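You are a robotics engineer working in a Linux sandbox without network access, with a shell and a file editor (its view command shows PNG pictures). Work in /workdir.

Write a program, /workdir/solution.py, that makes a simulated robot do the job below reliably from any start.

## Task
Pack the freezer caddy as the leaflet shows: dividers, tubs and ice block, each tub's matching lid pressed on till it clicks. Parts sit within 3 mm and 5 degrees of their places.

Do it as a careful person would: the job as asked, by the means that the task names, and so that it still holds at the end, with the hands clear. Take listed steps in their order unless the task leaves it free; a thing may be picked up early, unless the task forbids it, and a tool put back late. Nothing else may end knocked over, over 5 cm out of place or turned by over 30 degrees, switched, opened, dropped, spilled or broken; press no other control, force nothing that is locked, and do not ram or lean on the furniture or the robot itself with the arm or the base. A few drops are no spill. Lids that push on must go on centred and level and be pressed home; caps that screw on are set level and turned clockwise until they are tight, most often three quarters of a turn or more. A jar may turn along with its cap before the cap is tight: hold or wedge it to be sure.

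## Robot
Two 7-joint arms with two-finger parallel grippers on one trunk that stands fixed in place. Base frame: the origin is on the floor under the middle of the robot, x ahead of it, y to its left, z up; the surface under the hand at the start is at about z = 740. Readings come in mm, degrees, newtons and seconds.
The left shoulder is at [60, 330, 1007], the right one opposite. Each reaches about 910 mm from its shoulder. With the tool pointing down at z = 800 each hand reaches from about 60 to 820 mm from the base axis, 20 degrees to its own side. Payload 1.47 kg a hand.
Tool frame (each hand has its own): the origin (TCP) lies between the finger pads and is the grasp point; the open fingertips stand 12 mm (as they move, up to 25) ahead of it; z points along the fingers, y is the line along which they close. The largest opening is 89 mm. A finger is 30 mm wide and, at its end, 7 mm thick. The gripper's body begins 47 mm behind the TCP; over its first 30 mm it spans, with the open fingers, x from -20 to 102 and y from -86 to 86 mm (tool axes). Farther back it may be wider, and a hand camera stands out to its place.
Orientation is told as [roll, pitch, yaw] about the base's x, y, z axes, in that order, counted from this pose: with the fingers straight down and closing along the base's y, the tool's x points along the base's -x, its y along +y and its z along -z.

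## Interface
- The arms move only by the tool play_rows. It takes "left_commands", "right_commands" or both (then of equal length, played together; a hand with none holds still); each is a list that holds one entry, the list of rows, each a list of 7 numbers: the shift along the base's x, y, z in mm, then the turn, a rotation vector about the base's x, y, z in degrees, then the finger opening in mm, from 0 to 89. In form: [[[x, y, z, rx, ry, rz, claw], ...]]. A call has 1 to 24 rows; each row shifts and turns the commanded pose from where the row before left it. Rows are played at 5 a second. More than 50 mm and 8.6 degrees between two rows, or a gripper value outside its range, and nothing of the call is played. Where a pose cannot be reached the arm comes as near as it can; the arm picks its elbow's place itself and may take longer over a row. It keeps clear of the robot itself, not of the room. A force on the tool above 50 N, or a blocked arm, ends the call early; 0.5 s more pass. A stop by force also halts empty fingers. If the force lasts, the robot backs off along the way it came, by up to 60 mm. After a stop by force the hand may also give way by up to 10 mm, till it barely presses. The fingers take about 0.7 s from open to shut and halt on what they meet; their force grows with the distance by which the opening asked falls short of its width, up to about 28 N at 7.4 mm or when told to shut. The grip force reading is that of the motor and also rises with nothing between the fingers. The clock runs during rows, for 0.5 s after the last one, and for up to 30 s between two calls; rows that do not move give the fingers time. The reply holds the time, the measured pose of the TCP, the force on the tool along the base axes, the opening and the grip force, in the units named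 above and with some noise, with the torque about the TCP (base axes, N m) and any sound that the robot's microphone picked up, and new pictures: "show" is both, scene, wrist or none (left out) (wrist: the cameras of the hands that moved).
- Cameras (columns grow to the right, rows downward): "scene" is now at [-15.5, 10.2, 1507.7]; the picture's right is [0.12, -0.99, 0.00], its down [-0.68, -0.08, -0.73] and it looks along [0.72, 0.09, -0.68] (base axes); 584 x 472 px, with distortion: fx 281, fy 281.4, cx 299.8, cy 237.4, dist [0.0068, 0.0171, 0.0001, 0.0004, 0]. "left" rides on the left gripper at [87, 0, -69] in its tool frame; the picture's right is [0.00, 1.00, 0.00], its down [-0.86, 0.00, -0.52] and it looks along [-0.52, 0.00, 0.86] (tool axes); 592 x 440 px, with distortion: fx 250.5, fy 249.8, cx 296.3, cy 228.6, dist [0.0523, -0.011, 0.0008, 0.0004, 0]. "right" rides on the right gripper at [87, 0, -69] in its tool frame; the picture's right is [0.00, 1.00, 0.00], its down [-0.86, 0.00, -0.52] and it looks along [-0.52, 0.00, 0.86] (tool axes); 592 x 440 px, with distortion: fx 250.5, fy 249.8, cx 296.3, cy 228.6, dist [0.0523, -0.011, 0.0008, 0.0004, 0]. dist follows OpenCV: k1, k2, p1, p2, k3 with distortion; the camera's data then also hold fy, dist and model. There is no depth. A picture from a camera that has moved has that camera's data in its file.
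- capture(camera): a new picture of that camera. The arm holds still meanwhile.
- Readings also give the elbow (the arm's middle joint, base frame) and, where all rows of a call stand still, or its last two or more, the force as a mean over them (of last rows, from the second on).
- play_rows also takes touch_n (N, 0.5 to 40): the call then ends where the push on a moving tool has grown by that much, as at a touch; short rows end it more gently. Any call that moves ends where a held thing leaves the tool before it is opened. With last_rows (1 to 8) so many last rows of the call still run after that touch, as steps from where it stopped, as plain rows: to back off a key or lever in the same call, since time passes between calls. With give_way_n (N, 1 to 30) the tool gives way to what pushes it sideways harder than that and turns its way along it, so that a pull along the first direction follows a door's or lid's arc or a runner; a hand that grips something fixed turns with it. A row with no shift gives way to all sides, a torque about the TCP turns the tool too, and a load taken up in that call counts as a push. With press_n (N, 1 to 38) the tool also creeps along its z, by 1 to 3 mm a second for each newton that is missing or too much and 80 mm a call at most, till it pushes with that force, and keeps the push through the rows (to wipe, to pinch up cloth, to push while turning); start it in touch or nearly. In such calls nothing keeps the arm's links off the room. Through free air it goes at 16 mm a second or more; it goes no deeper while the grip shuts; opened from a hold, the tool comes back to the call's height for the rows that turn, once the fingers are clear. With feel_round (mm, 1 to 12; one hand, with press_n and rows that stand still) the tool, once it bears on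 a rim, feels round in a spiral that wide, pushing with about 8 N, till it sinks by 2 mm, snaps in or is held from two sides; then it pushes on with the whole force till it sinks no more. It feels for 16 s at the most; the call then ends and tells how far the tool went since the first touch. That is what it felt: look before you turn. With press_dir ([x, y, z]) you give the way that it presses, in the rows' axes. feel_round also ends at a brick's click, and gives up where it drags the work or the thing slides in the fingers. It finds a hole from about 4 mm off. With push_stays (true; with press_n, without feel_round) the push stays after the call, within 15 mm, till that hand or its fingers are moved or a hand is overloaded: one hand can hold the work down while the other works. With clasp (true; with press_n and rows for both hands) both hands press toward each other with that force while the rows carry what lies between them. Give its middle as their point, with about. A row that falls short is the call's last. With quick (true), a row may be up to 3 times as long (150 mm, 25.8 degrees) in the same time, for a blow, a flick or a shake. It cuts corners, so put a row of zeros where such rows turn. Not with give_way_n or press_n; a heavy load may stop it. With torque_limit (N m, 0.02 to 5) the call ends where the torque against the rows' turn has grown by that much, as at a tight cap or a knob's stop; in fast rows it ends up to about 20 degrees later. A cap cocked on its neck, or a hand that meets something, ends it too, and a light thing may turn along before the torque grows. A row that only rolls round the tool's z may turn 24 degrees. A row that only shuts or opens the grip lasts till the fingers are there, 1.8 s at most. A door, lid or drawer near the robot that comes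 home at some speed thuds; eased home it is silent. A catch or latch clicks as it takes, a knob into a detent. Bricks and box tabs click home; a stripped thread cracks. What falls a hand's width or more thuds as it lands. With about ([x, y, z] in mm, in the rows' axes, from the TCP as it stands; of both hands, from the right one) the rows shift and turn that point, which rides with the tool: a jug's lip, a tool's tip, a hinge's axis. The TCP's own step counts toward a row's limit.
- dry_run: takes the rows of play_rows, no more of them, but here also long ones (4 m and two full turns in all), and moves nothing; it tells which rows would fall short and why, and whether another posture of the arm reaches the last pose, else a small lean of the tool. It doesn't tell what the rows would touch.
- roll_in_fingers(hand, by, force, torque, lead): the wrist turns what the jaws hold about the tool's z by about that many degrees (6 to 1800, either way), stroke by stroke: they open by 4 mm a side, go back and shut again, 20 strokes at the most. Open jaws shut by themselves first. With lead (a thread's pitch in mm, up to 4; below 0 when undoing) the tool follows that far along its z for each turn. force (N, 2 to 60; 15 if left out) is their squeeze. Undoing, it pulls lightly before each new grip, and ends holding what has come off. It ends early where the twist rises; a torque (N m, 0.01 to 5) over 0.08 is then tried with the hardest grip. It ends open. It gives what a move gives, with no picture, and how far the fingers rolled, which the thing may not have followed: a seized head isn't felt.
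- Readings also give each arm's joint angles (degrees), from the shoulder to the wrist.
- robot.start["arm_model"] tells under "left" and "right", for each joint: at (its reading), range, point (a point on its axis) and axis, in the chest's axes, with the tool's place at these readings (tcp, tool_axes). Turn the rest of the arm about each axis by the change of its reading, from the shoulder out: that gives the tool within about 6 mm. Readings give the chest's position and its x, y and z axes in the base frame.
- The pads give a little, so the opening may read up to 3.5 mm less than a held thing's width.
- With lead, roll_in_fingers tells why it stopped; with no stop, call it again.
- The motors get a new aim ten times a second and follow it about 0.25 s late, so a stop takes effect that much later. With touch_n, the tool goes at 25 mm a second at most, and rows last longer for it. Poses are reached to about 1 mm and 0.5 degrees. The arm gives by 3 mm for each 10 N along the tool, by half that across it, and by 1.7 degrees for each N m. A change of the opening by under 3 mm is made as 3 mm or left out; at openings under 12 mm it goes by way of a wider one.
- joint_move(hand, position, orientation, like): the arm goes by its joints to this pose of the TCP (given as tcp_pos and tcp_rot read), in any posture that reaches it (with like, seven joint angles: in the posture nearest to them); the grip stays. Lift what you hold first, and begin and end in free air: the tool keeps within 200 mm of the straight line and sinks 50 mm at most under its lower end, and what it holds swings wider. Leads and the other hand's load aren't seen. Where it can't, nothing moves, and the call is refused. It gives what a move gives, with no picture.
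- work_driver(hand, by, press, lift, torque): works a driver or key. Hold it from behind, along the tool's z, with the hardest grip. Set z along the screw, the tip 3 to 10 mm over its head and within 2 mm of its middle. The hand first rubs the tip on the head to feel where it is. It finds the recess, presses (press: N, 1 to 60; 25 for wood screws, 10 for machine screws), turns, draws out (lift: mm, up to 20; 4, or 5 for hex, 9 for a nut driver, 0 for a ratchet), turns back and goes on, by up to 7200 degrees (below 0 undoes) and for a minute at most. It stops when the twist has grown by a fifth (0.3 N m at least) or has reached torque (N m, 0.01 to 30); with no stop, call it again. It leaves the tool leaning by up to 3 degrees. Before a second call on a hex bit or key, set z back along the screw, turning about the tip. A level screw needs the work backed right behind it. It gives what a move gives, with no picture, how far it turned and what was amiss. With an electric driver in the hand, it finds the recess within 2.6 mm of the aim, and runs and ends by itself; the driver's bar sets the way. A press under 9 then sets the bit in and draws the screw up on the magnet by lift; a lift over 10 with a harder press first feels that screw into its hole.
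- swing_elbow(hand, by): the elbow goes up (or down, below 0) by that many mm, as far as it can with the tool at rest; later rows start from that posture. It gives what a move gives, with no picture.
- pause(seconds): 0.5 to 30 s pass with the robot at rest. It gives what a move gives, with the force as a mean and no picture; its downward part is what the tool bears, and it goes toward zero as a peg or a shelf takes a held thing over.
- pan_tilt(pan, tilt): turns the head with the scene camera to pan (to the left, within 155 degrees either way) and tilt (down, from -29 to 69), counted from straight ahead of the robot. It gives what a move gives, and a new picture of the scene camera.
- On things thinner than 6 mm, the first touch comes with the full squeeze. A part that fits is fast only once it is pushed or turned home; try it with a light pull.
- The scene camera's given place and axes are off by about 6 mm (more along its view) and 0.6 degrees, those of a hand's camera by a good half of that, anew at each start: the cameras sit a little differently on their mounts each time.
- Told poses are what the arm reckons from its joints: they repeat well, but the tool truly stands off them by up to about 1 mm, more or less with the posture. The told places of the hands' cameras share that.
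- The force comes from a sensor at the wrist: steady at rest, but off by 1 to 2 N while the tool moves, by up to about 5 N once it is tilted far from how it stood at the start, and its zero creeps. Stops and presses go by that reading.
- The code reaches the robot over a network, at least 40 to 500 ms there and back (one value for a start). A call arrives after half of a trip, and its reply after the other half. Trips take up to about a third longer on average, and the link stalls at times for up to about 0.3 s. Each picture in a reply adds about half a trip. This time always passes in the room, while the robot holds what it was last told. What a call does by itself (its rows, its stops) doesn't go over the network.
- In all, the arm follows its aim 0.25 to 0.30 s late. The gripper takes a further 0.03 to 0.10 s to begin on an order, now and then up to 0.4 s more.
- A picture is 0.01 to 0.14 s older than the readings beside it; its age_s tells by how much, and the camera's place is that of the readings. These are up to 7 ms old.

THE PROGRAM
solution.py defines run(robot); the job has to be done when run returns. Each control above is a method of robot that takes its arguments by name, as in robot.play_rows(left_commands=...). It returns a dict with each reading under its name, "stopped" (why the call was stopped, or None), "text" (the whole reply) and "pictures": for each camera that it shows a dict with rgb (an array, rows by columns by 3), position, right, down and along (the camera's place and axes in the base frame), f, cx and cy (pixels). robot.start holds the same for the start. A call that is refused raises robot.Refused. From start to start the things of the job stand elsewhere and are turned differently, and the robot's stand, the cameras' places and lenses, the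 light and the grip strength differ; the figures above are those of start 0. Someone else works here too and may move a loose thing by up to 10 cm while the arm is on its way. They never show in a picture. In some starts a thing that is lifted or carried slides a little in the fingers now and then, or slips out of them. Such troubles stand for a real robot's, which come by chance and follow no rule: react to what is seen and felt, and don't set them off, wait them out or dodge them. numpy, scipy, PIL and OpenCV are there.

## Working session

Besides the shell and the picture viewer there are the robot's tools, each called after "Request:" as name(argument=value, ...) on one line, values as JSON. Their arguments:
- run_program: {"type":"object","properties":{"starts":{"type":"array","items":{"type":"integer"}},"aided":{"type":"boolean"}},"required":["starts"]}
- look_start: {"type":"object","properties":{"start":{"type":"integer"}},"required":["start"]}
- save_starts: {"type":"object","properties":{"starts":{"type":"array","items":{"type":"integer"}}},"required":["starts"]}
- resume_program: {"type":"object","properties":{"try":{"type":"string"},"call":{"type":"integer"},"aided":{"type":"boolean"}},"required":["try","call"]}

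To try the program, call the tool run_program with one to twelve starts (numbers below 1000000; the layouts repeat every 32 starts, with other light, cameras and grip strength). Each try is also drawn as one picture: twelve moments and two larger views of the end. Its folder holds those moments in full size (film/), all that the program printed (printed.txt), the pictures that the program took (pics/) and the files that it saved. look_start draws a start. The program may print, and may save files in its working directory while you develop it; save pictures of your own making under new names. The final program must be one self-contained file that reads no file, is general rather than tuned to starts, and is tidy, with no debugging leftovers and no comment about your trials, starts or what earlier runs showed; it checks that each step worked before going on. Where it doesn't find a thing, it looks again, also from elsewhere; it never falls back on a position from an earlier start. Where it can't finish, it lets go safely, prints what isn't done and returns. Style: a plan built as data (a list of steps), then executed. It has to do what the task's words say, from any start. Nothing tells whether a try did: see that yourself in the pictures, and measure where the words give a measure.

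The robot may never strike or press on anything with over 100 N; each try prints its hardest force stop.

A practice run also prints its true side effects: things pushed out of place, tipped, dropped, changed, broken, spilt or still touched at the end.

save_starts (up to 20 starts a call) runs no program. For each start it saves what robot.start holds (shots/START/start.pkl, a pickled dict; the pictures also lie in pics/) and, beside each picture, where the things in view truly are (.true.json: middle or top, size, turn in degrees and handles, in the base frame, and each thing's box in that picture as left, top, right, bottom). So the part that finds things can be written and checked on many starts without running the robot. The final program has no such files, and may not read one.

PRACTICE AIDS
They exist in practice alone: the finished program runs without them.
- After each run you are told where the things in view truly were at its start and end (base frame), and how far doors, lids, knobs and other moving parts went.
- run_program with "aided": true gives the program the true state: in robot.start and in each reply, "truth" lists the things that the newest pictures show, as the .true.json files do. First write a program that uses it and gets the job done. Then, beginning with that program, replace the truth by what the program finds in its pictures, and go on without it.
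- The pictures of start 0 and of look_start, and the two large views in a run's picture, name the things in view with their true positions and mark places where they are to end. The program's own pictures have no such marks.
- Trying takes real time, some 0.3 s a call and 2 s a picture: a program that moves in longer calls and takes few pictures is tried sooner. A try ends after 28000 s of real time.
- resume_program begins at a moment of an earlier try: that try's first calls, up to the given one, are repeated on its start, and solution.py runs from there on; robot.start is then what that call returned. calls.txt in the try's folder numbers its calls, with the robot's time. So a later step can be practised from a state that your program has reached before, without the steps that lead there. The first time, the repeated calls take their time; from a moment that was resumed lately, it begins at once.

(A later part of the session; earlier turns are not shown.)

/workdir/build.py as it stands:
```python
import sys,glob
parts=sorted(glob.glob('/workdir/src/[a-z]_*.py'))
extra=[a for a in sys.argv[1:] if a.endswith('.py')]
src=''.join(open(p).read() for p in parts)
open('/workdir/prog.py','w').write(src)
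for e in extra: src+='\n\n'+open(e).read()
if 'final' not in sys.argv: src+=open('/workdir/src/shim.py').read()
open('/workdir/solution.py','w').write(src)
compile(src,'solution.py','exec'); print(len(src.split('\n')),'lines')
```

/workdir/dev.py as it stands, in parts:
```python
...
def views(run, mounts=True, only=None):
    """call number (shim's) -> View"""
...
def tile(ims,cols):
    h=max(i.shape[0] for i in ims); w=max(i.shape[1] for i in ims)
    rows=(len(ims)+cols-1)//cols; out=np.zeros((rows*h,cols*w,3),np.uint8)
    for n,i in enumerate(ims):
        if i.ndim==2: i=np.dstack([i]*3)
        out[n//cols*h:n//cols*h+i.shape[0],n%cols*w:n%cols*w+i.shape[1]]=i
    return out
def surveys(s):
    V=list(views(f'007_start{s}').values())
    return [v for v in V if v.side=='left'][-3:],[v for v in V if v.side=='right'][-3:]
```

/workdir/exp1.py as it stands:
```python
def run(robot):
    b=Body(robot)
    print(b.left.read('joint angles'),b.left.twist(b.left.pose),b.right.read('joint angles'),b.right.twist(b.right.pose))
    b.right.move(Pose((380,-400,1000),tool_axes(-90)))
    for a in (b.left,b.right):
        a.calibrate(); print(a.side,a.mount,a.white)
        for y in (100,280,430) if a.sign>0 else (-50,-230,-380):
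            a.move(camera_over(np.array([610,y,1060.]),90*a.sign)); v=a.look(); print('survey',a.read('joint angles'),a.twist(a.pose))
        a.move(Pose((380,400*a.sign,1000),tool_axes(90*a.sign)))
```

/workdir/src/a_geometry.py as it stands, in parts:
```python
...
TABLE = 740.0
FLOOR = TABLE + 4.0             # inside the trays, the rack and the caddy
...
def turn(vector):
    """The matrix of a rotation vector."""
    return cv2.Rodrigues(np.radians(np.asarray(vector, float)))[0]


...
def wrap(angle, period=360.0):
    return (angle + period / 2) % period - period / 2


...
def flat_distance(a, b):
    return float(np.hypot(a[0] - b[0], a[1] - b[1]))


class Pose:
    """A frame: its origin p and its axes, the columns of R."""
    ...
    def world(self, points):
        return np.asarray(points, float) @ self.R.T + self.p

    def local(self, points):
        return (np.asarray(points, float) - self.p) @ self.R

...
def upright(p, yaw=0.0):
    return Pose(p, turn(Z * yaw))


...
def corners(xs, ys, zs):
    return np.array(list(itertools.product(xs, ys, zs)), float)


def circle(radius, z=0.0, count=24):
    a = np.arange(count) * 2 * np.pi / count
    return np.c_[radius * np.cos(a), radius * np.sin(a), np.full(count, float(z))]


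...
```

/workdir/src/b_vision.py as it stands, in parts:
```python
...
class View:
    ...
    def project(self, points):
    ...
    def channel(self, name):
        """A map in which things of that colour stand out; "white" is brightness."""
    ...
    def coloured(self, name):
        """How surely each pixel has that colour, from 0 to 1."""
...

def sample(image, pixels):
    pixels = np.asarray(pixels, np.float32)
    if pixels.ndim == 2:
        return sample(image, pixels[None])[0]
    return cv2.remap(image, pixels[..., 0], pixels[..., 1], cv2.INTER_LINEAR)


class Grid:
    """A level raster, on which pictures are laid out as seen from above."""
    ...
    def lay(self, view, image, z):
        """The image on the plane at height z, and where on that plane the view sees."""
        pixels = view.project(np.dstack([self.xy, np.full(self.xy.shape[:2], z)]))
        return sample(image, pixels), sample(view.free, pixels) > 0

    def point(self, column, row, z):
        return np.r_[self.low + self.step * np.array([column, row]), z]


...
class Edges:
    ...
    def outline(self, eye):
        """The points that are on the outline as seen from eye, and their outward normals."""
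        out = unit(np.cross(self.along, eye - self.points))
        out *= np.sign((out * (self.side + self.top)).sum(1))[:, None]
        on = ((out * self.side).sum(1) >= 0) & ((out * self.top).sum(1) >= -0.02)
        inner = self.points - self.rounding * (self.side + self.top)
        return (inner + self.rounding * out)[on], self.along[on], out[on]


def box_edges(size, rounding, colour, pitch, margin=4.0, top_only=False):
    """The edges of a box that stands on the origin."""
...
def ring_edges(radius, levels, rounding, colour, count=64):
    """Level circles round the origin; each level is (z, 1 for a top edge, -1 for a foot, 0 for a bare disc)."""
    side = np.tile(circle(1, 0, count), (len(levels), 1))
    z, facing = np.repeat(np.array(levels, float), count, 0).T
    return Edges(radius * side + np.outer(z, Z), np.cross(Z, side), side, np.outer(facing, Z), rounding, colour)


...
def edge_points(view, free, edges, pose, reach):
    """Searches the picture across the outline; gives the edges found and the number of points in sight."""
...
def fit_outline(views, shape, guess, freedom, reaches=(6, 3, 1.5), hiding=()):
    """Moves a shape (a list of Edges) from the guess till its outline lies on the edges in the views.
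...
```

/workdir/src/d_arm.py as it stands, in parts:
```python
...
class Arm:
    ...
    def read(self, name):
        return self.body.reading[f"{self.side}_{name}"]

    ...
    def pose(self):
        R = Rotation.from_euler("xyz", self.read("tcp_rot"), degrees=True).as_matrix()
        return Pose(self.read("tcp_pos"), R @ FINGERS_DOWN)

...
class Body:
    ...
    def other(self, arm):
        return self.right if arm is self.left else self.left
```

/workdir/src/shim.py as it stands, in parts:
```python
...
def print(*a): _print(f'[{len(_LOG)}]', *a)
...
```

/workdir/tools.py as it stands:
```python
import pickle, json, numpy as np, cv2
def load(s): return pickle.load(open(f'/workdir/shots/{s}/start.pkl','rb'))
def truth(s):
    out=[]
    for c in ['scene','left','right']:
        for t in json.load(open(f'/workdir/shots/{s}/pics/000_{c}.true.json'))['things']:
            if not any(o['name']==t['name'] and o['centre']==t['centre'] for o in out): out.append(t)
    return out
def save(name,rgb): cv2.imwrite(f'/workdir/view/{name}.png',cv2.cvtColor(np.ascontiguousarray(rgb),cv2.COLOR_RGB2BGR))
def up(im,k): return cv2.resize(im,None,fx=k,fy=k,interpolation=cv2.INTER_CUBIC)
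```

```bash
cd /workdir && cat > m1.py <<'EOF'
from dev import *
COL={'tomato':'red','broth':'yellow','spinach':'green','lid':'red'}
def measure(V,p,col,rad,z,facing=1,rounding=0):
    e=ring_edges(rad,[(z,facing)],rounding,col)
    f=fit_outline(V,[e],Pose(p),(2,2,3,0,0,0),reaches=(4,2,1.5))
    found=[r for r,n in (edge_points(v,v.free,e,f.pose,1.5) for v in V) if n and len(r[1])]
    def m(x):
        out=[]
        for v,pts,px,nr in found:
            q=pts.copy(); q[:,:2]*=(rad+x[3])/rad
            out.append(((v.project(q+p+x[:3])-px)*nr).sum(1))
        return np.concatenate(out+[x[:2]*2])
    if not found: return None
    r=least_squares(m,np.zeros(4),loss='cauchy',f_scale=.5)
    sd=np.sqrt(np.diag(np.linalg.pinv(r.jac.T@r.jac)))
    return r.x+(0,0,z,rad),sd,np.std(r.fun),len(r.fun)
for s in (0,5,8,13,21,24):
    V=list(views(f'007_start{s}').values())
    l,r=[v for v in V if v.side=='left'],[v for v in V if v.side=='right']
    T={}
    for v in V:
        for t in v.truth: T[(t['name'],tuple(t['centre']))]=t
    for t in T.values():
        c=[COL[k] for k in COL if k in t['name']]
        if not c: continue
        p=np.array(t['centre']); p[2]=744
        o=measure(r[-3:]+l[-3:],p,'red',30,12,1,1.5) if 'lid' in t['name'] else measure(l[-3:],p,c[0],25,46)
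        if o and o[1][3]<0.45: print(s,t['name'],*o)
EOF
python3 m1.py | sort -k2,3
```

```text
0 frozen broth tub [-0.57 -1.35 43.4  26.48] [0.25 0.23 1.53 0.44] 0.4414213756768012 81
21 frozen broth tub [-0.45  0.41 43.73 26.08] [0.34 0.32 1.12 0.38] 0.3489274232266941 73
24 frozen broth tub [-0.67  0.22 45.51 26.1 ] [0.4  0.32 0.96 0.38] 0.36352259633207673 77
8 frozen broth tub [ 0.13  0.06 44.2  25.87] [0.28 0.29 1.01 0.32] 0.31145081152784226 70
0 frozen spinach tub [-0.13 -0.71 43.81 25.78] [0.28 0.31 0.86 0.3 ] 0.29633610137294886 86
24 frozen spinach tub [-1.05  0.41 44.87 25.81] [0.36 0.29 0.84 0.33] 0.3536491551954867 66
5 frozen spinach tub [-0.01  0.35 45.71 25.61] [0.35 0.24 0.92 0.38] 0.2892835087033845 73
5 frozen spinach tub [-0.6  -0.33 44.96 25.97] [0.24 0.2  0.61 0.3 ] 0.44030435881587004 112
8 frozen spinach tub [ 1.39  0.09 43.66 25.82] [0.29 0.19 0.59 0.3 ] 0.522154191733398 116
0 frozen tomato tub [-0.64 -0.88 43.13 26.07] [0.27 0.2  1.27 0.39] 0.3240831411677855 79
0 frozen tomato tub [-0.68 -1.11 44.59 25.34] [0.53 0.33 0.88 0.36] 0.3674892060192378 73
13 frozen tomato tub [-1.69  0.87 43.74 25.63] [0.38 0.27 1.05 0.36] 0.5278271016462015 66
21 frozen tomato tub [-0.26 -0.35 43.58 25.97] [0.28 0.27 0.8  0.27] 0.3196874270832192 85
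24 frozen tomato tub [-0.81 -0.2  44.64 25.67] [0.48 0.41 1.21 0.41] 0.3065839724154705 56
5 frozen tomato tub [ 0.11 -0.1  45.36 25.79] [0.24 0.23 1.05 0.32] 0.2180137725731517 83
5 frozen tomato tub [-0.2   0.21 46.05 25.28] [0.45 0.37 0.73 0.35] 0.26320336457502547 76
5 frozen tomato tub [-0.57  0.28 45.43 25.88] [0.26 0.25 1.12 0.34] 0.2715544150005734 83
8 frozen tomato tub [ 0.73 -0.   43.09 25.92] [0.34 0.22 1.31 0.42] 0.36723758261554057 78
8 frozen tomato tub [ 1.23  0.42 44.01 25.39] [0.59 0.26 0.95 0.38] 0.4009715036552776 71
8 frozen tomato tub [-0.25 -0.15 44.31 25.88] [0.24 0.25 0.75 0.23] 0.2891502364310763 92
0 tub lid [ 0.46 -0.85 11.56 29.62] [0.47 0.3  1.01 0.34] 0.29056489305697314 72
0 tub lid [ 0.91 -0.4  11.27 29.65] [0.3  0.24 0.7  0.3 ] 0.2715471687274526 86
13 tub lid [ 0.04 -1.14 10.94 29.59] [0.3  0.35 1.07 0.43] 0.8983727512412255 111
13 tub lid [ 0.41 -1.33 11.5  29.57] [0.3  0.32 0.78 0.35] 0.4883925829969713 92
13 tub lid [-0.32 -0.25 10.77 29.92] [0.22 0.18 0.58 0.24] 0.2103881174399849 116
21 tub lid [ 0.64  0.79 11.91 29.93] [0.27 0.26 1.41 0.37] 0.3449070530833432 87
21 tub lid [ 0.68  0.56 13.28 29.55] [0.52 0.39 1.07 0.41] 0.3460855295620827 76
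21 tub lid [ 0.69  0.37 12.31 29.74] [0.3  0.23 1.2  0.33] 0.27018080907454634 82
21 tub lid [ 0.94  1.01 12.83 29.49] [0.23 0.21 0.8  0.31] 0.5578533443227593 138
24 tub lid [-0.02 -1.27 11.45 29.62] [0.2  0.19 0.82 0.25] 0.27258728121164605 96
24 tub lid [-0.2  -0.95 11.78 29.64] [0.22 0.21 0.58 0.25] 0.27259252663638317 93
24 tub lid [-0.44 -0.8  11.93 29.64] [0.17 0.2  0.85 0.26] 0.3541528150459947 109
5 tub lid [ 2.18 -2.32  9.85 29.8 ] [0.32 0.26 1.35 0.25] 0.8478700261903236 109
5 tub lid [-0.04 -2.75  7.85 30.07] [0.35 0.31 2.21 0.37] 0.7701887000005212 66
8 tub lid [-1.63 -0.79 11.66 29.64] [0.34 0.34 0.87 0.27] 0.41782883937793563 77
8 tub lid [-1.78 -0.64 11.58 29.57] [0.18 0.16 0.54 0.19] 0.3633618794911688 128
8 tub lid [-1.92 -1.4  11.58 29.66] [0.24 0.35 0.84 0.23] 0.5180227494672535 86
```

```bash
cd /workdir
cat > src/c_things.py <<'EOF'
# ---------------------------------------------------------------- things

@dataclass(eq=False)
class Kind:
    """A sort of thing. Its origin is the middle of its foot, and its length lies along x."""
    name: str
    colour: str
    size: tuple
    corner: float               # the radius of its corners, seen from above
    period: float               # the turn after which it looks the same; 0 if it is round
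    levels: tuple               # heights at which its colour fills its outline
    shape: list

    def distance(self, points):
        """How far points in its frame lie outside its outline, seen from above."""
        q = np.abs(points[..., :2]) - np.array(self.size[:2]) / 2 + self.corner
        return np.linalg.norm(np.maximum(q, 0), axis=-1) + np.minimum(q.max(-1), 0) - self.corner

    def hull(self):
        length, width, height = self.size
        if self.period:
            return corners((-length / 2, length / 2), (-width / 2, width / 2), (0, height))
        return np.r_[circle(length / 2), circle(length / 2, height)]


@dataclass(eq=False)
class Thing:
    kind: Kind
    pose: Pose

    def hull(self):
        return self.pose.world(self.kind.hull())


def divider(name, length):
    return Kind(name, "teal", (length, 4, 36), 0, 180, (13, 23, 33), [box_edges((length, 4, 36), 0.5, "teal", 4, 5)])


def rim_edges():
    """Both edges of the caddy's rim, which is brighter than what lies beside it."""
    outer, inner = (box_edges((288 - less, 148 - less, 36), 0, "white", 4, 5, top_only=True) for less in (0, 8))
    outer.top = inner.top = np.zeros_like(outer.top[0])
    inner.side = -inner.side
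    return [outer, inner]


FOODS = {"tomato": "red", "broth": "yellow", "spinach": "green"}
TUBS = {food: Kind(f"{food} tub", colour, (54, 54, 56), 27, 0, (44.5,), [ring_edges(25.8, [(44.5, 1)], 0, colour)])
        for food, colour in FOODS.items()}
LIDS = {food: Kind(f"{colour} lid", colour, (60, 60, 12), 30, 0, (12,), [ring_edges(29.8, [(12, 1), (0, -1)], 1.5, colour)])
        for food, colour in FOODS.items()}
LONG, SHORT = divider("long divider", 279), divider("short divider", 139)
ICE = Kind("ice block", "blue", (56, 56, 65), 6, 90, (55,), [box_edges((56, 56, 57), 5, "blue", 3, 8)])
CADDY = Kind("caddy", "white", (288, 148, 36), 0, 180, (36,), rim_edges())
PARTS = [LONG, SHORT, ICE, *TUBS.values(), *LIDS.values()]


def candidates(views, kind, foot, least):
    """Places, best first, where the views show the kind's outline filled; for the caddy, drawn as a bright line."""
    grid = Grid((600, np.mean([view.camera.p[1] for view in views])), 440, 2.0)
    layers = []
    for view, level in itertools.product(views, kind.levels):
        layer, seen = grid.lay(view, view.bright_lines() if kind is CADDY else view.coloured(kind.colour), foot + level)
        layers.append(np.ma.array(layer, mask=~seen))
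    layers = np.ma.stack(layers)
    layer = np.float32((layers.mean(0) if kind is CADDY else layers.min(0)).filled(0))
    if layer.max() < least:
        return []
    reach = int(np.hypot(*kind.size[:2]) / 2 / grid.step) + 6
    offsets = grid.step * np.mgrid[0:1, -reach:reach + 1, -reach:reach + 1][::-1, 0].transpose(1, 2, 0)
    yaws = np.arange(0, kind.period, 400 / kind.size[0]) if kind.period else [0.0]
    score, best_yaw = np.zeros_like(layer), np.zeros_like(layer)
    for yaw in yaws:
        distance = kind.distance(offsets @ turn(Z * yaw))
        if kind is CADDY:
            distance = np.abs(distance + 2) - 2
        inside, around = np.clip(0.5 - distance / 2, 0, 1), np.abs(distance - 8) < 2
        match = cv2.filter2D(layer, -1, inside / inside.sum() - around / around.sum(), borderType=cv2.BORDER_CONSTANT)
        best_yaw[match > score] = yaw
        score = np.maximum(score, match)
    places = []
    while len(places) < 12 and score.max() > least:
        row, column = np.unravel_index(score.argmax(), score.shape)
        places.append((score.max(), upright(grid.point(column, row, foot), best_yaw[row, column])))
        score[kind.distance((grid.xy - places[-1][1].p[:2]) @ places[-1][1].R[:2, :2]) < 15] = 0
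    return places
EOF
python3 - <<'EOF'
s=open('/workdir/src/b_vision.py').read()
s=s.replace('''

def sample(image, pixels):''','''
    def bright_lines(self):
        """How surely each pixel lies on a thin bright line, from 0 to 1."""
        lines = cv2.morphologyEx(self.channel("white"), cv2.MORPH_TOPHAT, np.ones((9, 9), np.uint8))
        return np.clip((lines - 2) / 8, 0, 1)


def sample(image, pixels):''')
s=s.replace("(out * self.top).sum(1) >= -0.02","(out * self.top).sum(1) >= -0.02")
open('/workdir/src/b_vision.py','w').write(s)
EOF
cat > m2.py <<'EOF'
from dev import *
import time
for s in (0,5,8,13,21,24):
    l,r=surveys(s)
    T={}
    for v in l+r:
        for t in v.truth: T[(t['name'],tuple(t['centre']))]=t
    print('== start',s)
    for kind,vs,name in ((CADDY,l[:2],'caddy'),(CADDY,l[:2]+r[:1],'caddy'),(LONG,l[:2]+r[:1],'long'),(SHORT,l[:2]+r[:1],'short'),(ICE,l[1:],'ice')):
        t0=time.time(); c=candidates(vs,kind,740 if kind is CADDY else 744,0.1 if kind is CADDY else 0.4); t0=time.time()-t0
        for sc,p in c[:2 if kind is CADDY else 6]:
            f=fit_outline(vs,kind.shape,p,(5,5,2,0,0,3 if kind is not ICE else 8))
            tt=min([t for t in T.values() if name in t['name']],key=lambda t:flat_distance(t['centre'],p.p))
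            print(kind.name,'%.2f'%sc,'err0',(p.p-tt['centre'])[:2],'err',(f.pose.p-tt['centre'])[:2],'z %.1f'%f.pose.p[2],'yaw %.1f'%wrap(f.pose.yaw-tt['yaw'],kind.period),'sup %.2f'%f.support,f.count,'t %.1f'%t0)
EOF
python3 build.py exp1.py && python3 m2.py
```

```text
656 lines
== start 0
caddy 0.70 err0 [-2.   -0.62] err [-1.08 -1.14] z 737.8 yaw 0.0 sup 0.89 573 t 2.9
caddy 0.35 err0 [142.   -14.62] err [141.21 -14.13] z 748.6 yaw -0.3 sup 0.49 292 t 2.9
caddy 0.67 err0 [ 0.   -0.91] err [-0.63 -0.86] z 738.1 yaw 0.3 sup 0.65 662 t 2.9
caddy 0.37 err0 [142.     3.09] err [141.84   5.46] z 744.4 yaw 0.3 sup 0.31 293 t 2.9
long divider 0.79 err0 [-1.   -5.91] err [-4.09  0.13] z 750.1 yaw 0.1 sup 0.61 229 t 2.4
long divider 0.79 err0 [-71.   -13.91] err [-74.31 -13.12] z 754.0 yaw -0.2 sup 0.71 276 t 2.4
long divider 0.45 err0 [ -23.   -145.91] err [ -22.25 -153.4 ] z 747.7 yaw -0.4 sup 0.56 117 t 2.4
short divider 0.87 err0 [-1.    2.09] err [-0.38 -1.23] z 746.2 yaw 0.3 sup 0.64 118 t 1.8
short divider 0.87 err0 [ 1.   -2.91] err [-0.11 -2.57] z 747.2 yaw 0.0 sup 0.75 135 t 1.8
short divider 0.85 err0 [31.   32.09] err [28.55 32.51] z 751.2 yaw -0.1 sup 0.55 109 t 1.8
short divider 0.82 err0 [ 72.   -23.91] err [ 71.79 -25.47] z 746.7 yaw -0.1 sup 0.56 135 t 1.8
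short divider 0.75 err0 [ 0.   -7.91] err [-1.12 -1.71] z 744.6 yaw 0.1 sup 0.64 157 t 1.8
short divider 0.45 err0 [ 41.   -51.91] err [ 41.28 -45.29] z 745.8 yaw 2.1 sup 0.30 50 t 1.8
ice block 0.80 err0 [ 0.   -0.52] err [-1.43 -1.87] z 741.6 yaw -2.2 sup 0.71 119 t 0.2
== start 5
caddy 0.75 err0 [-1.    0.19] err [-0.13 -0.44] z 739.5 yaw 0.4 sup 0.96 567 t 2.7
caddy 0.41 err0 [143.     2.19] err [144.34  -3.9 ] z 735.3 yaw 0.5 sup 0.45 262 t 2.7
caddy 0.66 err0 [ 1.   -0.59] err [-0.1  -1.51] z 738.4 yaw 0.5 sup 0.67 665 t 2.7
caddy 0.37 err0 [143.     1.41] err [143.95   3.88] z 739.8 yaw 0.6 sup 0.31 299 t 2.7
long divider 0.87 err0 [-72.    -0.59] err [-70.68  -7.35] z 739.3 yaw 0.5 sup 0.56 197 t 2.1
long divider 0.82 err0 [0.   3.41] err [ 2.1  -2.56] z 740.3 yaw 0.5 sup 0.67 245 t 2.1
long divider 0.48 err0 [-36.   -10.59] err [-34.5   -7.18] z 741.4 yaw 0.0 sup 0.31 107 t 2.1
long divider 0.43 err0 [ -82.   -156.59] err [ -80.81 -153.33] z 740.8 yaw -0.2 sup 0.52 92 t 2.1
long divider 0.42 err0 [-62.   155.41] err [-61.   150.34] z 739.1 yaw 0.7 sup 0.41 132 t 2.1
short divider 0.94 err0 [ 1.   -1.59] err [ 1.96 -3.48] z 740.0 yaw -0.0 sup 0.85 124 t 1.5
short divider 0.93 err0 [-1.   -3.59] err [ 2.59 -3.76] z 739.5 yaw -0.2 sup 0.85 115 t 1.5
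short divider 0.86 err0 [ 1.   -1.59] err [ 1.98 -3.7 ] z 738.9 yaw 0.7 sup 0.57 128 t 1.5
short divider 0.86 err0 [ 69.   -39.59] err [ 70.94 -39.41] z 742.3 yaw 0.8 sup 0.57 124 t 1.5
short divider 0.84 err0 [35.    0.41] err [40.1  0.5] z 738.2 yaw 0.3 sup 0.84 133 t 1.5
short divider 0.43 err0 [77.   46.41] err [78.65 43.41] z 740.7 yaw -1.9 sup 0.26 63 t 1.5
ice block 0.83 err0 [1.   1.54] err [-0.82 -0.1 ] z 742.7 yaw -0.0 sup 0.81 148 t 0.2
== start 8
caddy 0.54 err0 [ 1.  -0.6] err [ 1.04 -0.99] z 738.5 yaw 0.1 sup 0.86 495 t 2.3
caddy 0.22 err0 [363.   53.4] err [360.82  54.58] z 743.6 yaw -16.8 sup 0.37 135 t 2.3
caddy 0.43 err0 [ 1.  -1.5] err [ 0.82 -0.83] z 738.4 yaw 0.1 sup 0.61 584 t 2.0
caddy 0.21 err0 [119.  -45.5] err [118.81 -44.39] z 742.4 yaw -21.7 sup 0.34 287 t 2.0
long divider 0.84 err0 [-72.    9.5] err [-71.88  14.06] z 747.1 yaw 0.2 sup 0.57 209 t 2.0
long divider 0.77 err0 [-2.  -2.5] err [-0.41  0.57] z 744.7 yaw 0.3 sup 0.65 217 t 2.0
long divider 0.46 err0 [ -46.  -132.5] err [ -46.4  -132.47] z 745.3 yaw 1.0 sup 0.41 67 t 2.0
long divider 0.44 err0 [ -84.  -146.5] err [ -84.5  -141.86] z 745.8 yaw 0.3 sup 0.41 86 t 2.0
short divider 0.93 err0 [ 0.  -0.5] err [ 0.75 -1.27] z 743.2 yaw 1.2 sup 0.64 78 t 1.7
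short divider 0.88 err0 [0.  3.5] err [-0.79 -0.05] z 745.9 yaw 0.2 sup 0.59 91 t 1.7
short divider 0.87 err0 [-1.  -0.5] err [-0.01  0.3 ] z 745.0 yaw 0.6 sup 0.67 152 t 1.7
short divider 0.81 err0 [ 67.  -34.5] err [ 66.36 -34.58] z 747.8 yaw 0.1 sup 0.59 123 t 1.7
short divider 0.79 err0 [36.  29.5] err [36.17 28.05] z 746.8 yaw 0.6 sup 0.52 82 t 1.7
short divider 0.44 err0 [ 34.  -56.5] err [ 34.34 -68.81] z 742.3 yaw 3.8 sup 0.54 37 t 1.7
ice block 0.81 err0 [4.   0.84] err [ 1.2 -0.8] z 740.9 yaw -1.0 sup 0.85 143 t 0.3
== start 13
caddy 0.72 err0 [0.   0.82] err [-0.84  1.1 ] z 737.5 yaw -0.3 sup 0.93 662 t 2.6
caddy 0.32 err0 [142.   -13.18] err [143.02 -10.89] z 736.3 yaw -0.3 sup 0.46 317 t 2.6
caddy 0.72 err0 [ 0.   -0.42] err [-0.82  0.83] z 737.0 yaw -0.2 sup 0.84 794 t 2.2
caddy 0.29 err0 [140.   -28.42] err [140.82 -28.45] z 734.9 yaw -0.2 sup 0.40 376 t 2.2
long divider 0.87 err0 [-74.    -0.42] err [-71.29  -7.94] z 740.1 yaw 0.2 sup 0.73 277 t 1.9
long divider 0.84 err0 [-2.    1.58] err [0.22 0.87] z 741.3 yaw 0.2 sup 0.77 267 t 1.9
long divider 0.46 err0 [-38.    -6.42] err [-35.03  -7.85] z 740.1 yaw 0.1 sup 0.49 170 t 1.9
long divider 0.45 err0 [-74.   155.58] err [-73.   149.02] z 742.9 yaw 0.4 sup 0.56 124 t 1.9
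long divider 0.42 err0 [ -74.   -156.42] err [ -71.86 -149.81] z 742.3 yaw 0.1 sup 0.47 169 t 1.9
short divider 0.93 err0 [-2.    1.58] err [ 0.32 -0.05] z 741.5 yaw 0.3 sup 0.81 188 t 1.4
short divider 0.92 err0 [-2.    1.58] err [ 0.69 -0.04] z 741.0 yaw 0.1 sup 0.75 174 t 1.4
short divider 0.92 err0 [-2.   -0.42] err [-0.4   1.14] z 742.4 yaw 0.2 sup 0.81 140 t 1.4
short divider 0.83 err0 [ 68.   -30.42] err [ 70.28 -30.64] z 744.1 yaw 0.4 sup 0.65 112 t 1.4
short divider 0.82 err0 [34.   31.58] err [34.53 29.95] z 744.3 yaw -0.1 sup 0.70 172 t 1.4
short divider 0.48 err0 [70.   55.58] err [70.61 53.1 ] z 743.1 yaw -0.2 sup 0.40 36 t 1.4
ice block 0.79 err0 [-1.   -2.03] err [-1.15  0.99] z 740.8 yaw 0.3 sup 0.90 126 t 0.2
== start 21
caddy 0.77 err0 [0.   0.39] err [-0.27 -0.17] z 738.1 yaw -0.3 sup 0.99 702 t 2.1
caddy 0.30 err0 [  66.   -125.61] err [  67.52 -127.15] z 738.3 yaw -0.3 sup 0.48 238 t 2.1
caddy 0.80 err0 [0.  0.4] err [0.3  0.67] z 739.6 yaw -0.3 sup 0.98 1060 t 2.0
caddy 0.28 err0 [268.    0.4] err [266.38   2.56] z 741.9 yaw 63.3 sup 0.40 360 t 2.0
long divider 0.87 err0 [-72.    1.4] err [-71.51   7.46] z 742.4 yaw 0.2 sup 0.72 264 t 2.0
long divider 0.83 err0 [-2.   1.4] err [ 1.06 -0.51] z 741.3 yaw 0.1 sup 0.71 266 t 2.0
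long divider 0.45 err0 [-36.  -82.6] err [-34.73 -82.6 ] z 741.6 yaw 0.3 sup 0.41 153 t 2.0
long divider 0.43 err0 [-72.  157.4] err [-72.4  148.23] z 743.5 yaw 0.2 sup 0.50 130 t 2.0
long divider 0.43 err0 [ -74.  -154.6] err [ -71.11 -148.85] z 743.3 yaw 0.4 sup 0.60 168 t 2.0
short divider 0.93 err0 [0.  1.4] err [ 0.34 -0.31] z 743.4 yaw 0.4 sup 0.87 181 t 1.4
short divider 0.90 err0 [ 0.  -0.6] err [-0.22 -0.26] z 743.5 yaw 0.2 sup 0.72 136 t 1.4
short divider 0.90 err0 [0.  1.4] err [ 0.46 -0.09] z 743.2 yaw 0.4 sup 0.82 178 t 1.4
short divider 0.83 err0 [70.  -6.6] err [72.11 -6.07] z 742.5 yaw 0.2 sup 0.57 118 t 1.4
short divider 0.82 err0 [34.  31.4] err [36.4  33.16] z 742.6 yaw 0.1 sup 0.62 140 t 1.4
short divider 0.41 err0 [ 36.  -54.6] err [ 36.73 -53.02] z 742.9 yaw 0.3 sup 0.38 70 t 1.4
ice block 0.81 err0 [0.   1.74] err [-0.21  0.18] z 741.3 yaw -0.7 sup 0.65 109 t 0.3
== start 24
caddy 0.74 err0 [-2.    0.39] err [-1.64  0.49] z 739.5 yaw 0.0 sup 1.00 616 t 2.8
caddy 0.35 err0 [ 32.   144.39] err [ 33.53 144.41] z 739.3 yaw 0.1 sup 0.50 384 t 2.8
caddy 0.69 err0 [ 0. -0.] err [-1.05 -0.3 ] z 737.7 yaw 0.0 sup 0.80 828 t 3.0
caddy 0.33 err0 [ 34. 144.] err [ 33.86 143.83] z 737.9 yaw 0.1 sup 0.52 512 t 3.0
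long divider 0.89 err0 [-2.  1.] err [-1.27 -0.26] z 744.8 yaw 0.4 sup 0.70 238 t 2.5
long divider 0.82 err0 [-72.   3.] err [-72.12   5.13] z 743.4 yaw 0.9 sup 0.51 202 t 2.5
long divider 0.47 err0 [ -34. -147.] err [ -33.07 -148.65] z 746.0 yaw 0.7 sup 0.48 161 t 2.5
long divider 0.41 err0 [ -70. -153.] err [ -64.9  -149.62] z 741.9 yaw 2.0 sup 0.24 81 t 2.5
long divider 0.40 err0 [-36.   9.] err [-37.54  11.48] z 745.9 yaw 0.4 sup 0.36 140 t 2.5
short divider 0.89 err0 [ 0. -0.] err [-0.73 -0.23] z 744.4 yaw 0.5 sup 0.84 182 t 1.8
short divider 0.89 err0 [32. 30.] err [33.8  34.04] z 744.6 yaw 0.4 sup 0.54 121 t 1.8
short divider 0.88 err0 [ 70. -29.] err [ 71.77 -30.67] z 744.6 yaw 0.2 sup 0.62 115 t 1.8
short divider 0.85 err0 [ 0. -1.] err [-0.49  0.11] z 743.8 yaw 0.8 sup 0.80 169 t 1.8
short divider 0.82 err0 [0. 1.] err [0.2  0.01] z 743.2 yaw 0.8 sup 0.43 91 t 1.8
short divider 0.49 err0 [70. 57.] err [70.06 52.5 ] z 743.6 yaw 0.6 sup 0.37 49 t 1.8
ice block 0.82 err0 [2.   2.34] err [-2.16  0.2 ] z 741.9 yaw -0.3 sup 0.76 121 t 0.2
```

```bash
cd /workdir && python3 - <<'EOF'
s=open('/workdir/src/c_things.py').read()
i=s.index('def candidates(')
s=s[:i]+'''def laid_out(views, images, heights):
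    """A grid over the table, and each view's image on it at each height, masked where it isn't seen."""
    grid = Grid((600, np.mean([view.camera.p[1] for view in views])), 440, 2.0)
    layers = [grid.lay(view, image, z) for (view, image), z in itertools.product(zip(views, images), heights)]
    return grid, np.ma.stack([np.ma.array(layer, mask=~seen) for layer, seen in layers])


def find_caddy(views, hiding=()):
    """Searches the table for the bright line of the caddy's rim. Gives its pose, or None."""
    grid, layers = laid_out(views, [view.bright_lines() for view in views], [TABLE + CADDY.size[2]])
    layer, best = np.float32(layers.mean(0).filled(0)), (0.0, None)
    offsets = Grid((0, 0), 172, grid.step).xy
    for yaw in np.arange(0, 180, 2.0):
        apart = np.abs(CADDY.distance(offsets @ turn(Z * yaw)[:2, :2]) + 2)
        rim, beside = np.clip(1.5 - apart / 2, 0, 1), np.abs(apart - 9) < 2
        score = cv2.filter2D(layer, -1, rim / rim.sum() - beside / beside.sum(), borderType=cv2.BORDER_CONSTANT)
        _, top, _, place = cv2.minMaxLoc(score)
        if top > best[0]:
            best = (top, upright(grid.point(*place, TABLE), yaw))
    return best[1] and refit(views, Thing(CADDY, best[1]), 4, hiding)


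def refit(views, thing, within, hiding=()):
    """The pose of a thing that stands level within so many mm of where it is thought to be, or None."""
    kind = thing.kind
    freedom = (within, within, 1, 0, 0, 100 * within / kind.size[0] if kind.period else 0)
    fit = fit_outline(views, kind.shape, thing.pose, freedom, (1.5 * within, 3, 1.5), hiding)
    return fit if fit.support > 0.55 and fit.count > 15 else None


def find_parts(views, kinds=PARTS):
    """The parts that stand in sight, found by their colour, size and height."""
    found = []
    for kind in kinds:
        grid, layers = laid_out(views, [view.coloured(kind.colour) for view in views], FLOOR + np.array(kind.levels))
        filled = np.uint8(layers.min(0).filled(0) > 0.4)
        if kind in (LONG, SHORT):
            filled = cv2.morphologyEx(filled, cv2.MORPH_CLOSE, np.ones((5, 5), np.uint8))
        for contour in cv2.findContours(filled, cv2.RETR_EXTERNAL, cv2.CHAIN_APPROX_NONE)[0]:
            middle, sides, yaw = cv2.minAreaRect(contour)
            sizes = grid.step * (np.sort(sides)[::-1] + 1)
            if np.all(np.abs(sizes - kind.size[:2]) < 9 + 0.08 * np.array(kind.size[:2])):
                guess = upright(grid.point(*middle, FLOOR), yaw + 90 * (sides[1] > sides[0]))
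                fit = refit(views, Thing(kind, guess), 4)
                if fit:
                    found.append((fit.support, Thing(kind, fit.pose)))
    things = []
    for _, thing in sorted(found, key=lambda entry: -entry[0]):
        if all(other.kind.distance(other.pose.local(thing.pose.p)) > 0 for other in things):
            things.append(thing)
    return things
'''
s=s.replace("best[1] and refit(views, Thing(CADDY, best[1]), 4, hiding)","best[1] and refit(views, Thing(CADDY, best[1]), 4, hiding)")
open('/workdir/src/c_things.py','w').write(s)
EOF
cat > m2.py <<'EOF'
from dev import *
import time
for s in (0,5,8,13,21,24):
    l,r=surveys(s)
    T={}
    for v in l+r:
        for t in v.truth: T[(t['name'],tuple(t['centre']))]=t
    print('== start',s)
    for vs in (l,r):
        t0=time.time(); th=find_parts(vs); t0=time.time()-t0
        out=[]
        for t in th:
            tt=min(T.values(),key=lambda u:flat_distance(u['centre'],t.pose.p))
            e=(t.pose.p-tt['centre'])[:2]
            out.append(f"{t.kind.name} "+(f"{e[0]:.1f},{e[1]:.1f},z{t.pose.p[2]-744:.1f}"+(f",{wrap(t.pose.yaw-tt['yaw'],t.kind.period):.1f}d" if t.kind.period else '') if np.abs(e).max()<20 else f"@{t.pose.p.round()}"))
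        print('%.1fs'%t0,len(th),' | '.join(sorted(out)))
    for vs in (l[:2],r[:1]):
        t0=time.time(); f=find_caddy(vs); t0=time.time()-t0
        tt=[t for t in T.values() if 'caddy' in t['name']][0]
        print('caddy %.1fs'%t0, f and (f.pose.p-tt['centre']+(0,0,18),wrap(f.pose.yaw-tt['yaw'],180),f.support,f.count))
EOF
python3 build.py exp1.py && python3 m2.py
```

```text
678 lines
== start 0
1.6s 11 broth tub -0.3,-1.3,z0.1 | broth tub -0.6,-1.4,z0.7 | green lid @[ 593. -158.  744.] | ice block -1.3,-1.3,z-1.1,-1.4d | short divider -0.2,-2.6,z-0.5,-0.2d | short divider -1.0,-1.3,z-0.9,-0.1d | spinach tub -0.2,-0.7,z-0.5 | spinach tub -1.4,-1.3,z-0.4 | tomato tub -0.4,-1.2,z0.4 | tomato tub -0.7,-0.9,z-0.4 | tomato tub -0.9,-1.1,z-0.4
1.8s 8 green lid @[ 550. -357.  743.] | green lid @[ 595. -157.  743.] | red lid 0.6,-0.8,z-0.8 | red lid 1.0,-0.3,z-0.9 | red lid 1.5,-0.7,z-1.0 | short divider 1.6,0.0,z-0.3,-0.5d | yellow lid @[ 559. -256.  743.] | yellow lid @[ 650. -350.  743.]
caddy 1.9s (array([-1.06, -1.11, -2.09]), 0.034451669868815316, 0.8878504672897196, 570)
caddy 1.8s (array([ 1.21,  0.91, -1.75]), -0.2285980512227752, 0.9883381924198251, 339)
== start 5
1.6s 9 broth tub -0.2,0.5,z1.0 | broth tub 0.3,0.3,z-0.1 | ice block -0.8,0.2,z-0.8,0.3d | short divider -0.3,-0.1,z0.2,0.6d | spinach tub -0.6,-0.4,z0.7 | spinach tub 0.2,0.3,z0.6 | tomato tub -0.1,0.1,z0.7 | tomato tub -0.7,0.3,z0.8 | tomato tub 0.2,-0.2,z0.6
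1.6s 8 green lid @[ 561. -213.  743.] | green lid @[ 649. -316.  743.] | red lid 2.0,-4.0,z-1.0 | red lid 2.1,-2.5,z-1.2 | short divider 2.8,-3.4,z-1.1,0.2d | tomato tub 6.4,-0.3,z0.6 | yellow lid @[ 556. -314.  743.] | yellow lid @[ 686. -416.  743.]
caddy 1.9s (array([-0.13, -0.44, -0.49]), 0.3512992889466773, 0.9625850340136054, 566)
caddy 1.9s (array([ 2.72, -2.52, -1.46]), -0.22080072751566604, 0.8978102189781022, 369)
== start 8
1.5s 9 broth tub 0.1,-0.1,z-0.3 | broth tub 0.2,0.1,z-0.2 | ice block 1.2,-0.1,z-1.8,0.2d | short divider 0.5,0.0,z-0.0,0.6d | spinach tub 0.1,0.5,z-0.3 | spinach tub 1.4,0.1,z-0.7 | tomato tub -0.2,-0.2,z0.0 | tomato tub 0.6,0.1,z-0.8 | tomato tub 0.9,0.4,z-0.8
1.5s 10 green lid @[ 557. -226.  743.] | green lid @[ 643. -323.  743.] | red lid -1.4,-1.1,z-0.7 | red lid -1.7,-0.7,z-0.7 | red lid -2.0,-1.6,z-0.9 | short divider -1.4,-0.1,z-0.5,0.3d | short divider -1.8,-1.6,z-0.1,0.3d | short divider -2.0,-0.9,z-0.3,0.3d | yellow lid -1.4,-1.1,z-1.0 | yellow lid @[ 550. -317.  744.]
caddy 1.7s (array([ 1.05, -0.97, -1.44]), 0.08640314727433918, 0.8621291448516579, 494)
caddy 1.6s (array([-1.76, -1.36, -1.47]), -0.0876916584625036, 0.7926509186351706, 302)
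== start 13
1.2s 16 broth tub -1.0,1.7,z0.0 | broth tub -1.8,0.8,z-0.0 | broth tub @[629. -58. 744.] | green lid @[ 634. -152.  744.] | ice block -1.1,0.9,z-2.6,0.5d | red lid -1.1,2.1,z-0.1 | short divider -1.2,0.9,z-0.1,0.3d | short divider -1.3,1.0,z-1.1,-0.0d | short divider -1.4,0.9,z-0.1,0.2d | spinach tub @[ 630. -125.  744.] | spinach tub @[547. -79. 744.] | tomato tub -1.4,1.1,z-0.0 | tomato tub -1.4,1.5,z-0.1 | tomato tub -1.8,0.8,z-0.8 | tomato tub @[ 713. -125.  745.] | tomato tub @[710. -54. 744.]
1.1s 7 green lid @[ 540. -103.  743.] | green lid @[ 634. -155.  743.] | red lid -0.0,-1.6,z-0.6 | red lid -0.4,-0.3,z-1.0 | red lid 0.5,-1.5,z-0.7 | yellow lid @[ 717. -242.  743.] | yellow lid @[633. -80. 743.]
caddy 1.4s (array([-0.81,  1.13, -2.42]), -0.31196304961292753, 0.9322033898305084, 660)
caddy 1.2s (array([ 1.13, -1.13, -0.49]), -0.46891661544816543, 0.8658008658008658, 200)
== start 21
1.4s 12 broth tub -0.5,0.4,z-0.2 | broth tub -0.9,0.2,z-0.1 | ice block 0.3,0.4,z-1.1,-0.8d | red lid 0.3,0.9,z-0.3 | short divider -0.3,-0.3,z-0.4,0.1d | short divider -0.3,-0.5,z-0.4,0.2d | short divider -0.6,-0.4,z-0.2,0.2d | spinach tub -1.6,-0.4,z-0.3 | tomato tub -0.3,-0.4,z-0.3 | tomato tub -0.6,0.0,z0.0 | tomato tub -1.3,-0.1,z-0.3 | tomato tub @[ 637. -123.  744.]
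1.2s 9 green lid @[ 644. -241.  744.] | red lid 0.6,0.2,z0.2 | red lid 1.0,0.7,z0.6 | red lid 1.3,0.9,z0.5 | short divider 1.0,0.4,z0.1,0.1d | short divider 1.2,0.5,z-0.2,0.1d | spinach tub @[ 721. -320.  744.] | yellow lid @[ 543. -187.  745.] | yellow lid @[ 647. -332.  744.]
caddy 1.4s (array([-0.26, -0.17, -1.86]), -0.28414460225533844, 0.9887323943661972, 702)
caddy 1.5s (array([ 0.58,  0.92, -0.07]), -0.45505716893852366, 0.9947089947089947, 376)
== start 24
1.2s 14 broth tub -0.3,0.3,z0.2 | broth tub -1.0,0.5,z0.9 | green lid @[ 505. -137.  744.] | ice block -1.7,0.5,z-0.8,-0.5d | long divider -1.0,-0.6,z-0.8,0.2d | short divider -0.7,1.0,z-0.2,0.3d | short divider -1.3,0.6,z-0.4,0.2d | short divider -1.4,0.4,z-0.3,0.3d | spinach tub -1.0,0.5,z0.2 | spinach tub @[ 517. -110.  744.] | tomato tub -0.7,-0.1,z0.7 | tomato tub -0.8,-0.3,z-0.2 | tomato tub -1.4,0.6,z0.2 | tomato tub @[ 599. -112.  745.]
1.3s 7 green lid @[ 506. -138.  744.] | green lid @[ 604. -234.  743.] | red lid -0.1,-1.0,z-0.3 | red lid -0.4,-0.8,z-0.3 | red lid 0.1,-1.3,z-0.6 | yellow lid @[ 500. -229.  743.] | yellow lid @[ 579. -335.  744.]
caddy 1.5s (array([-1.63,  0.49, -0.52]), 0.021835033120453318, 0.9967637540453075, 616)
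caddy 1.2s (array([ 0.4 , -1.03, -1.03]), -0.03355115155780197, 0.9538834951456311, 393)
```

```bash
cd /workdir && cat runs/007_start*/printed.txt | grep -E "left|right" | cut -c1-150; python3 - <<'EOF'
from dev import *
ims=[]
for s in (0,5,13,21):
    l,r=surveys(s)
    for vs in (l,r):
        grid,layers=laid_out(vs,[v.coloured('teal') for v in vs],744+np.array(LONG.levels))
        m=np.uint8(255*layers.min(0).filled(0))
        ys,xs=np.nonzero(m>100); cx,cy=int(np.median(xs)),int(np.median(ys))
        ims.append(cv2.resize(m[max(cy-100,0):cy+100,cx-35:cx+35],None,fx=3,fy=3,interpolation=0))
save('a',tile(ims,8))
EOF
```

```text
[17] left [-1.26  1.83 -7.88  0.02  0.03  0.09] [0.98 0.99 1.04]
[40] right [-4.61 -0.62  0.43  0.28  0.14 -0.19] [1.   0.99 1.01]
[18] left [ 1.73 -2.83 -4.47 -0.09 -0.01  0.07] [1.05 0.98 0.97]
[41] right [ 0.89 -1.11  1.89  0.2   0.58 -0.08] [1.1  0.99 0.92]
[18] left [ 0.44 -0.66 -4.2   0.06 -0.02 -0.03] [1.03 0.98 1.  ]
[41] right [ 6.26  1.31 -0.48 -0.15  0.01  0.12] [1.19 0.95 0.86]
[17] left [-4.68  0.09  0.97 -0.05  0.04 -0.63] [1.03 0.99 0.98]
[40] right [ 2.61 -1.13  6.35 -0.22  0.15 -0.05] [1.02 1.   0.98]
[18] left [-4.38  4.2  -9.55 -0.03  0.36 -0.  ] [1.08 0.99 0.93]
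[41] right [ 0.71  2.99 -8.93 -0.26 -0.48  0.46] [1.07 0.98 0.95]
[17] left [ 1.12  1.6   1.32 -0.13  0.41 -0.02] [1.11 0.97 0.92]
[40] right [-0.79 -0.42  0.32  0.08 -0.25 -0.59] [1.04 0.99 0.97]
```

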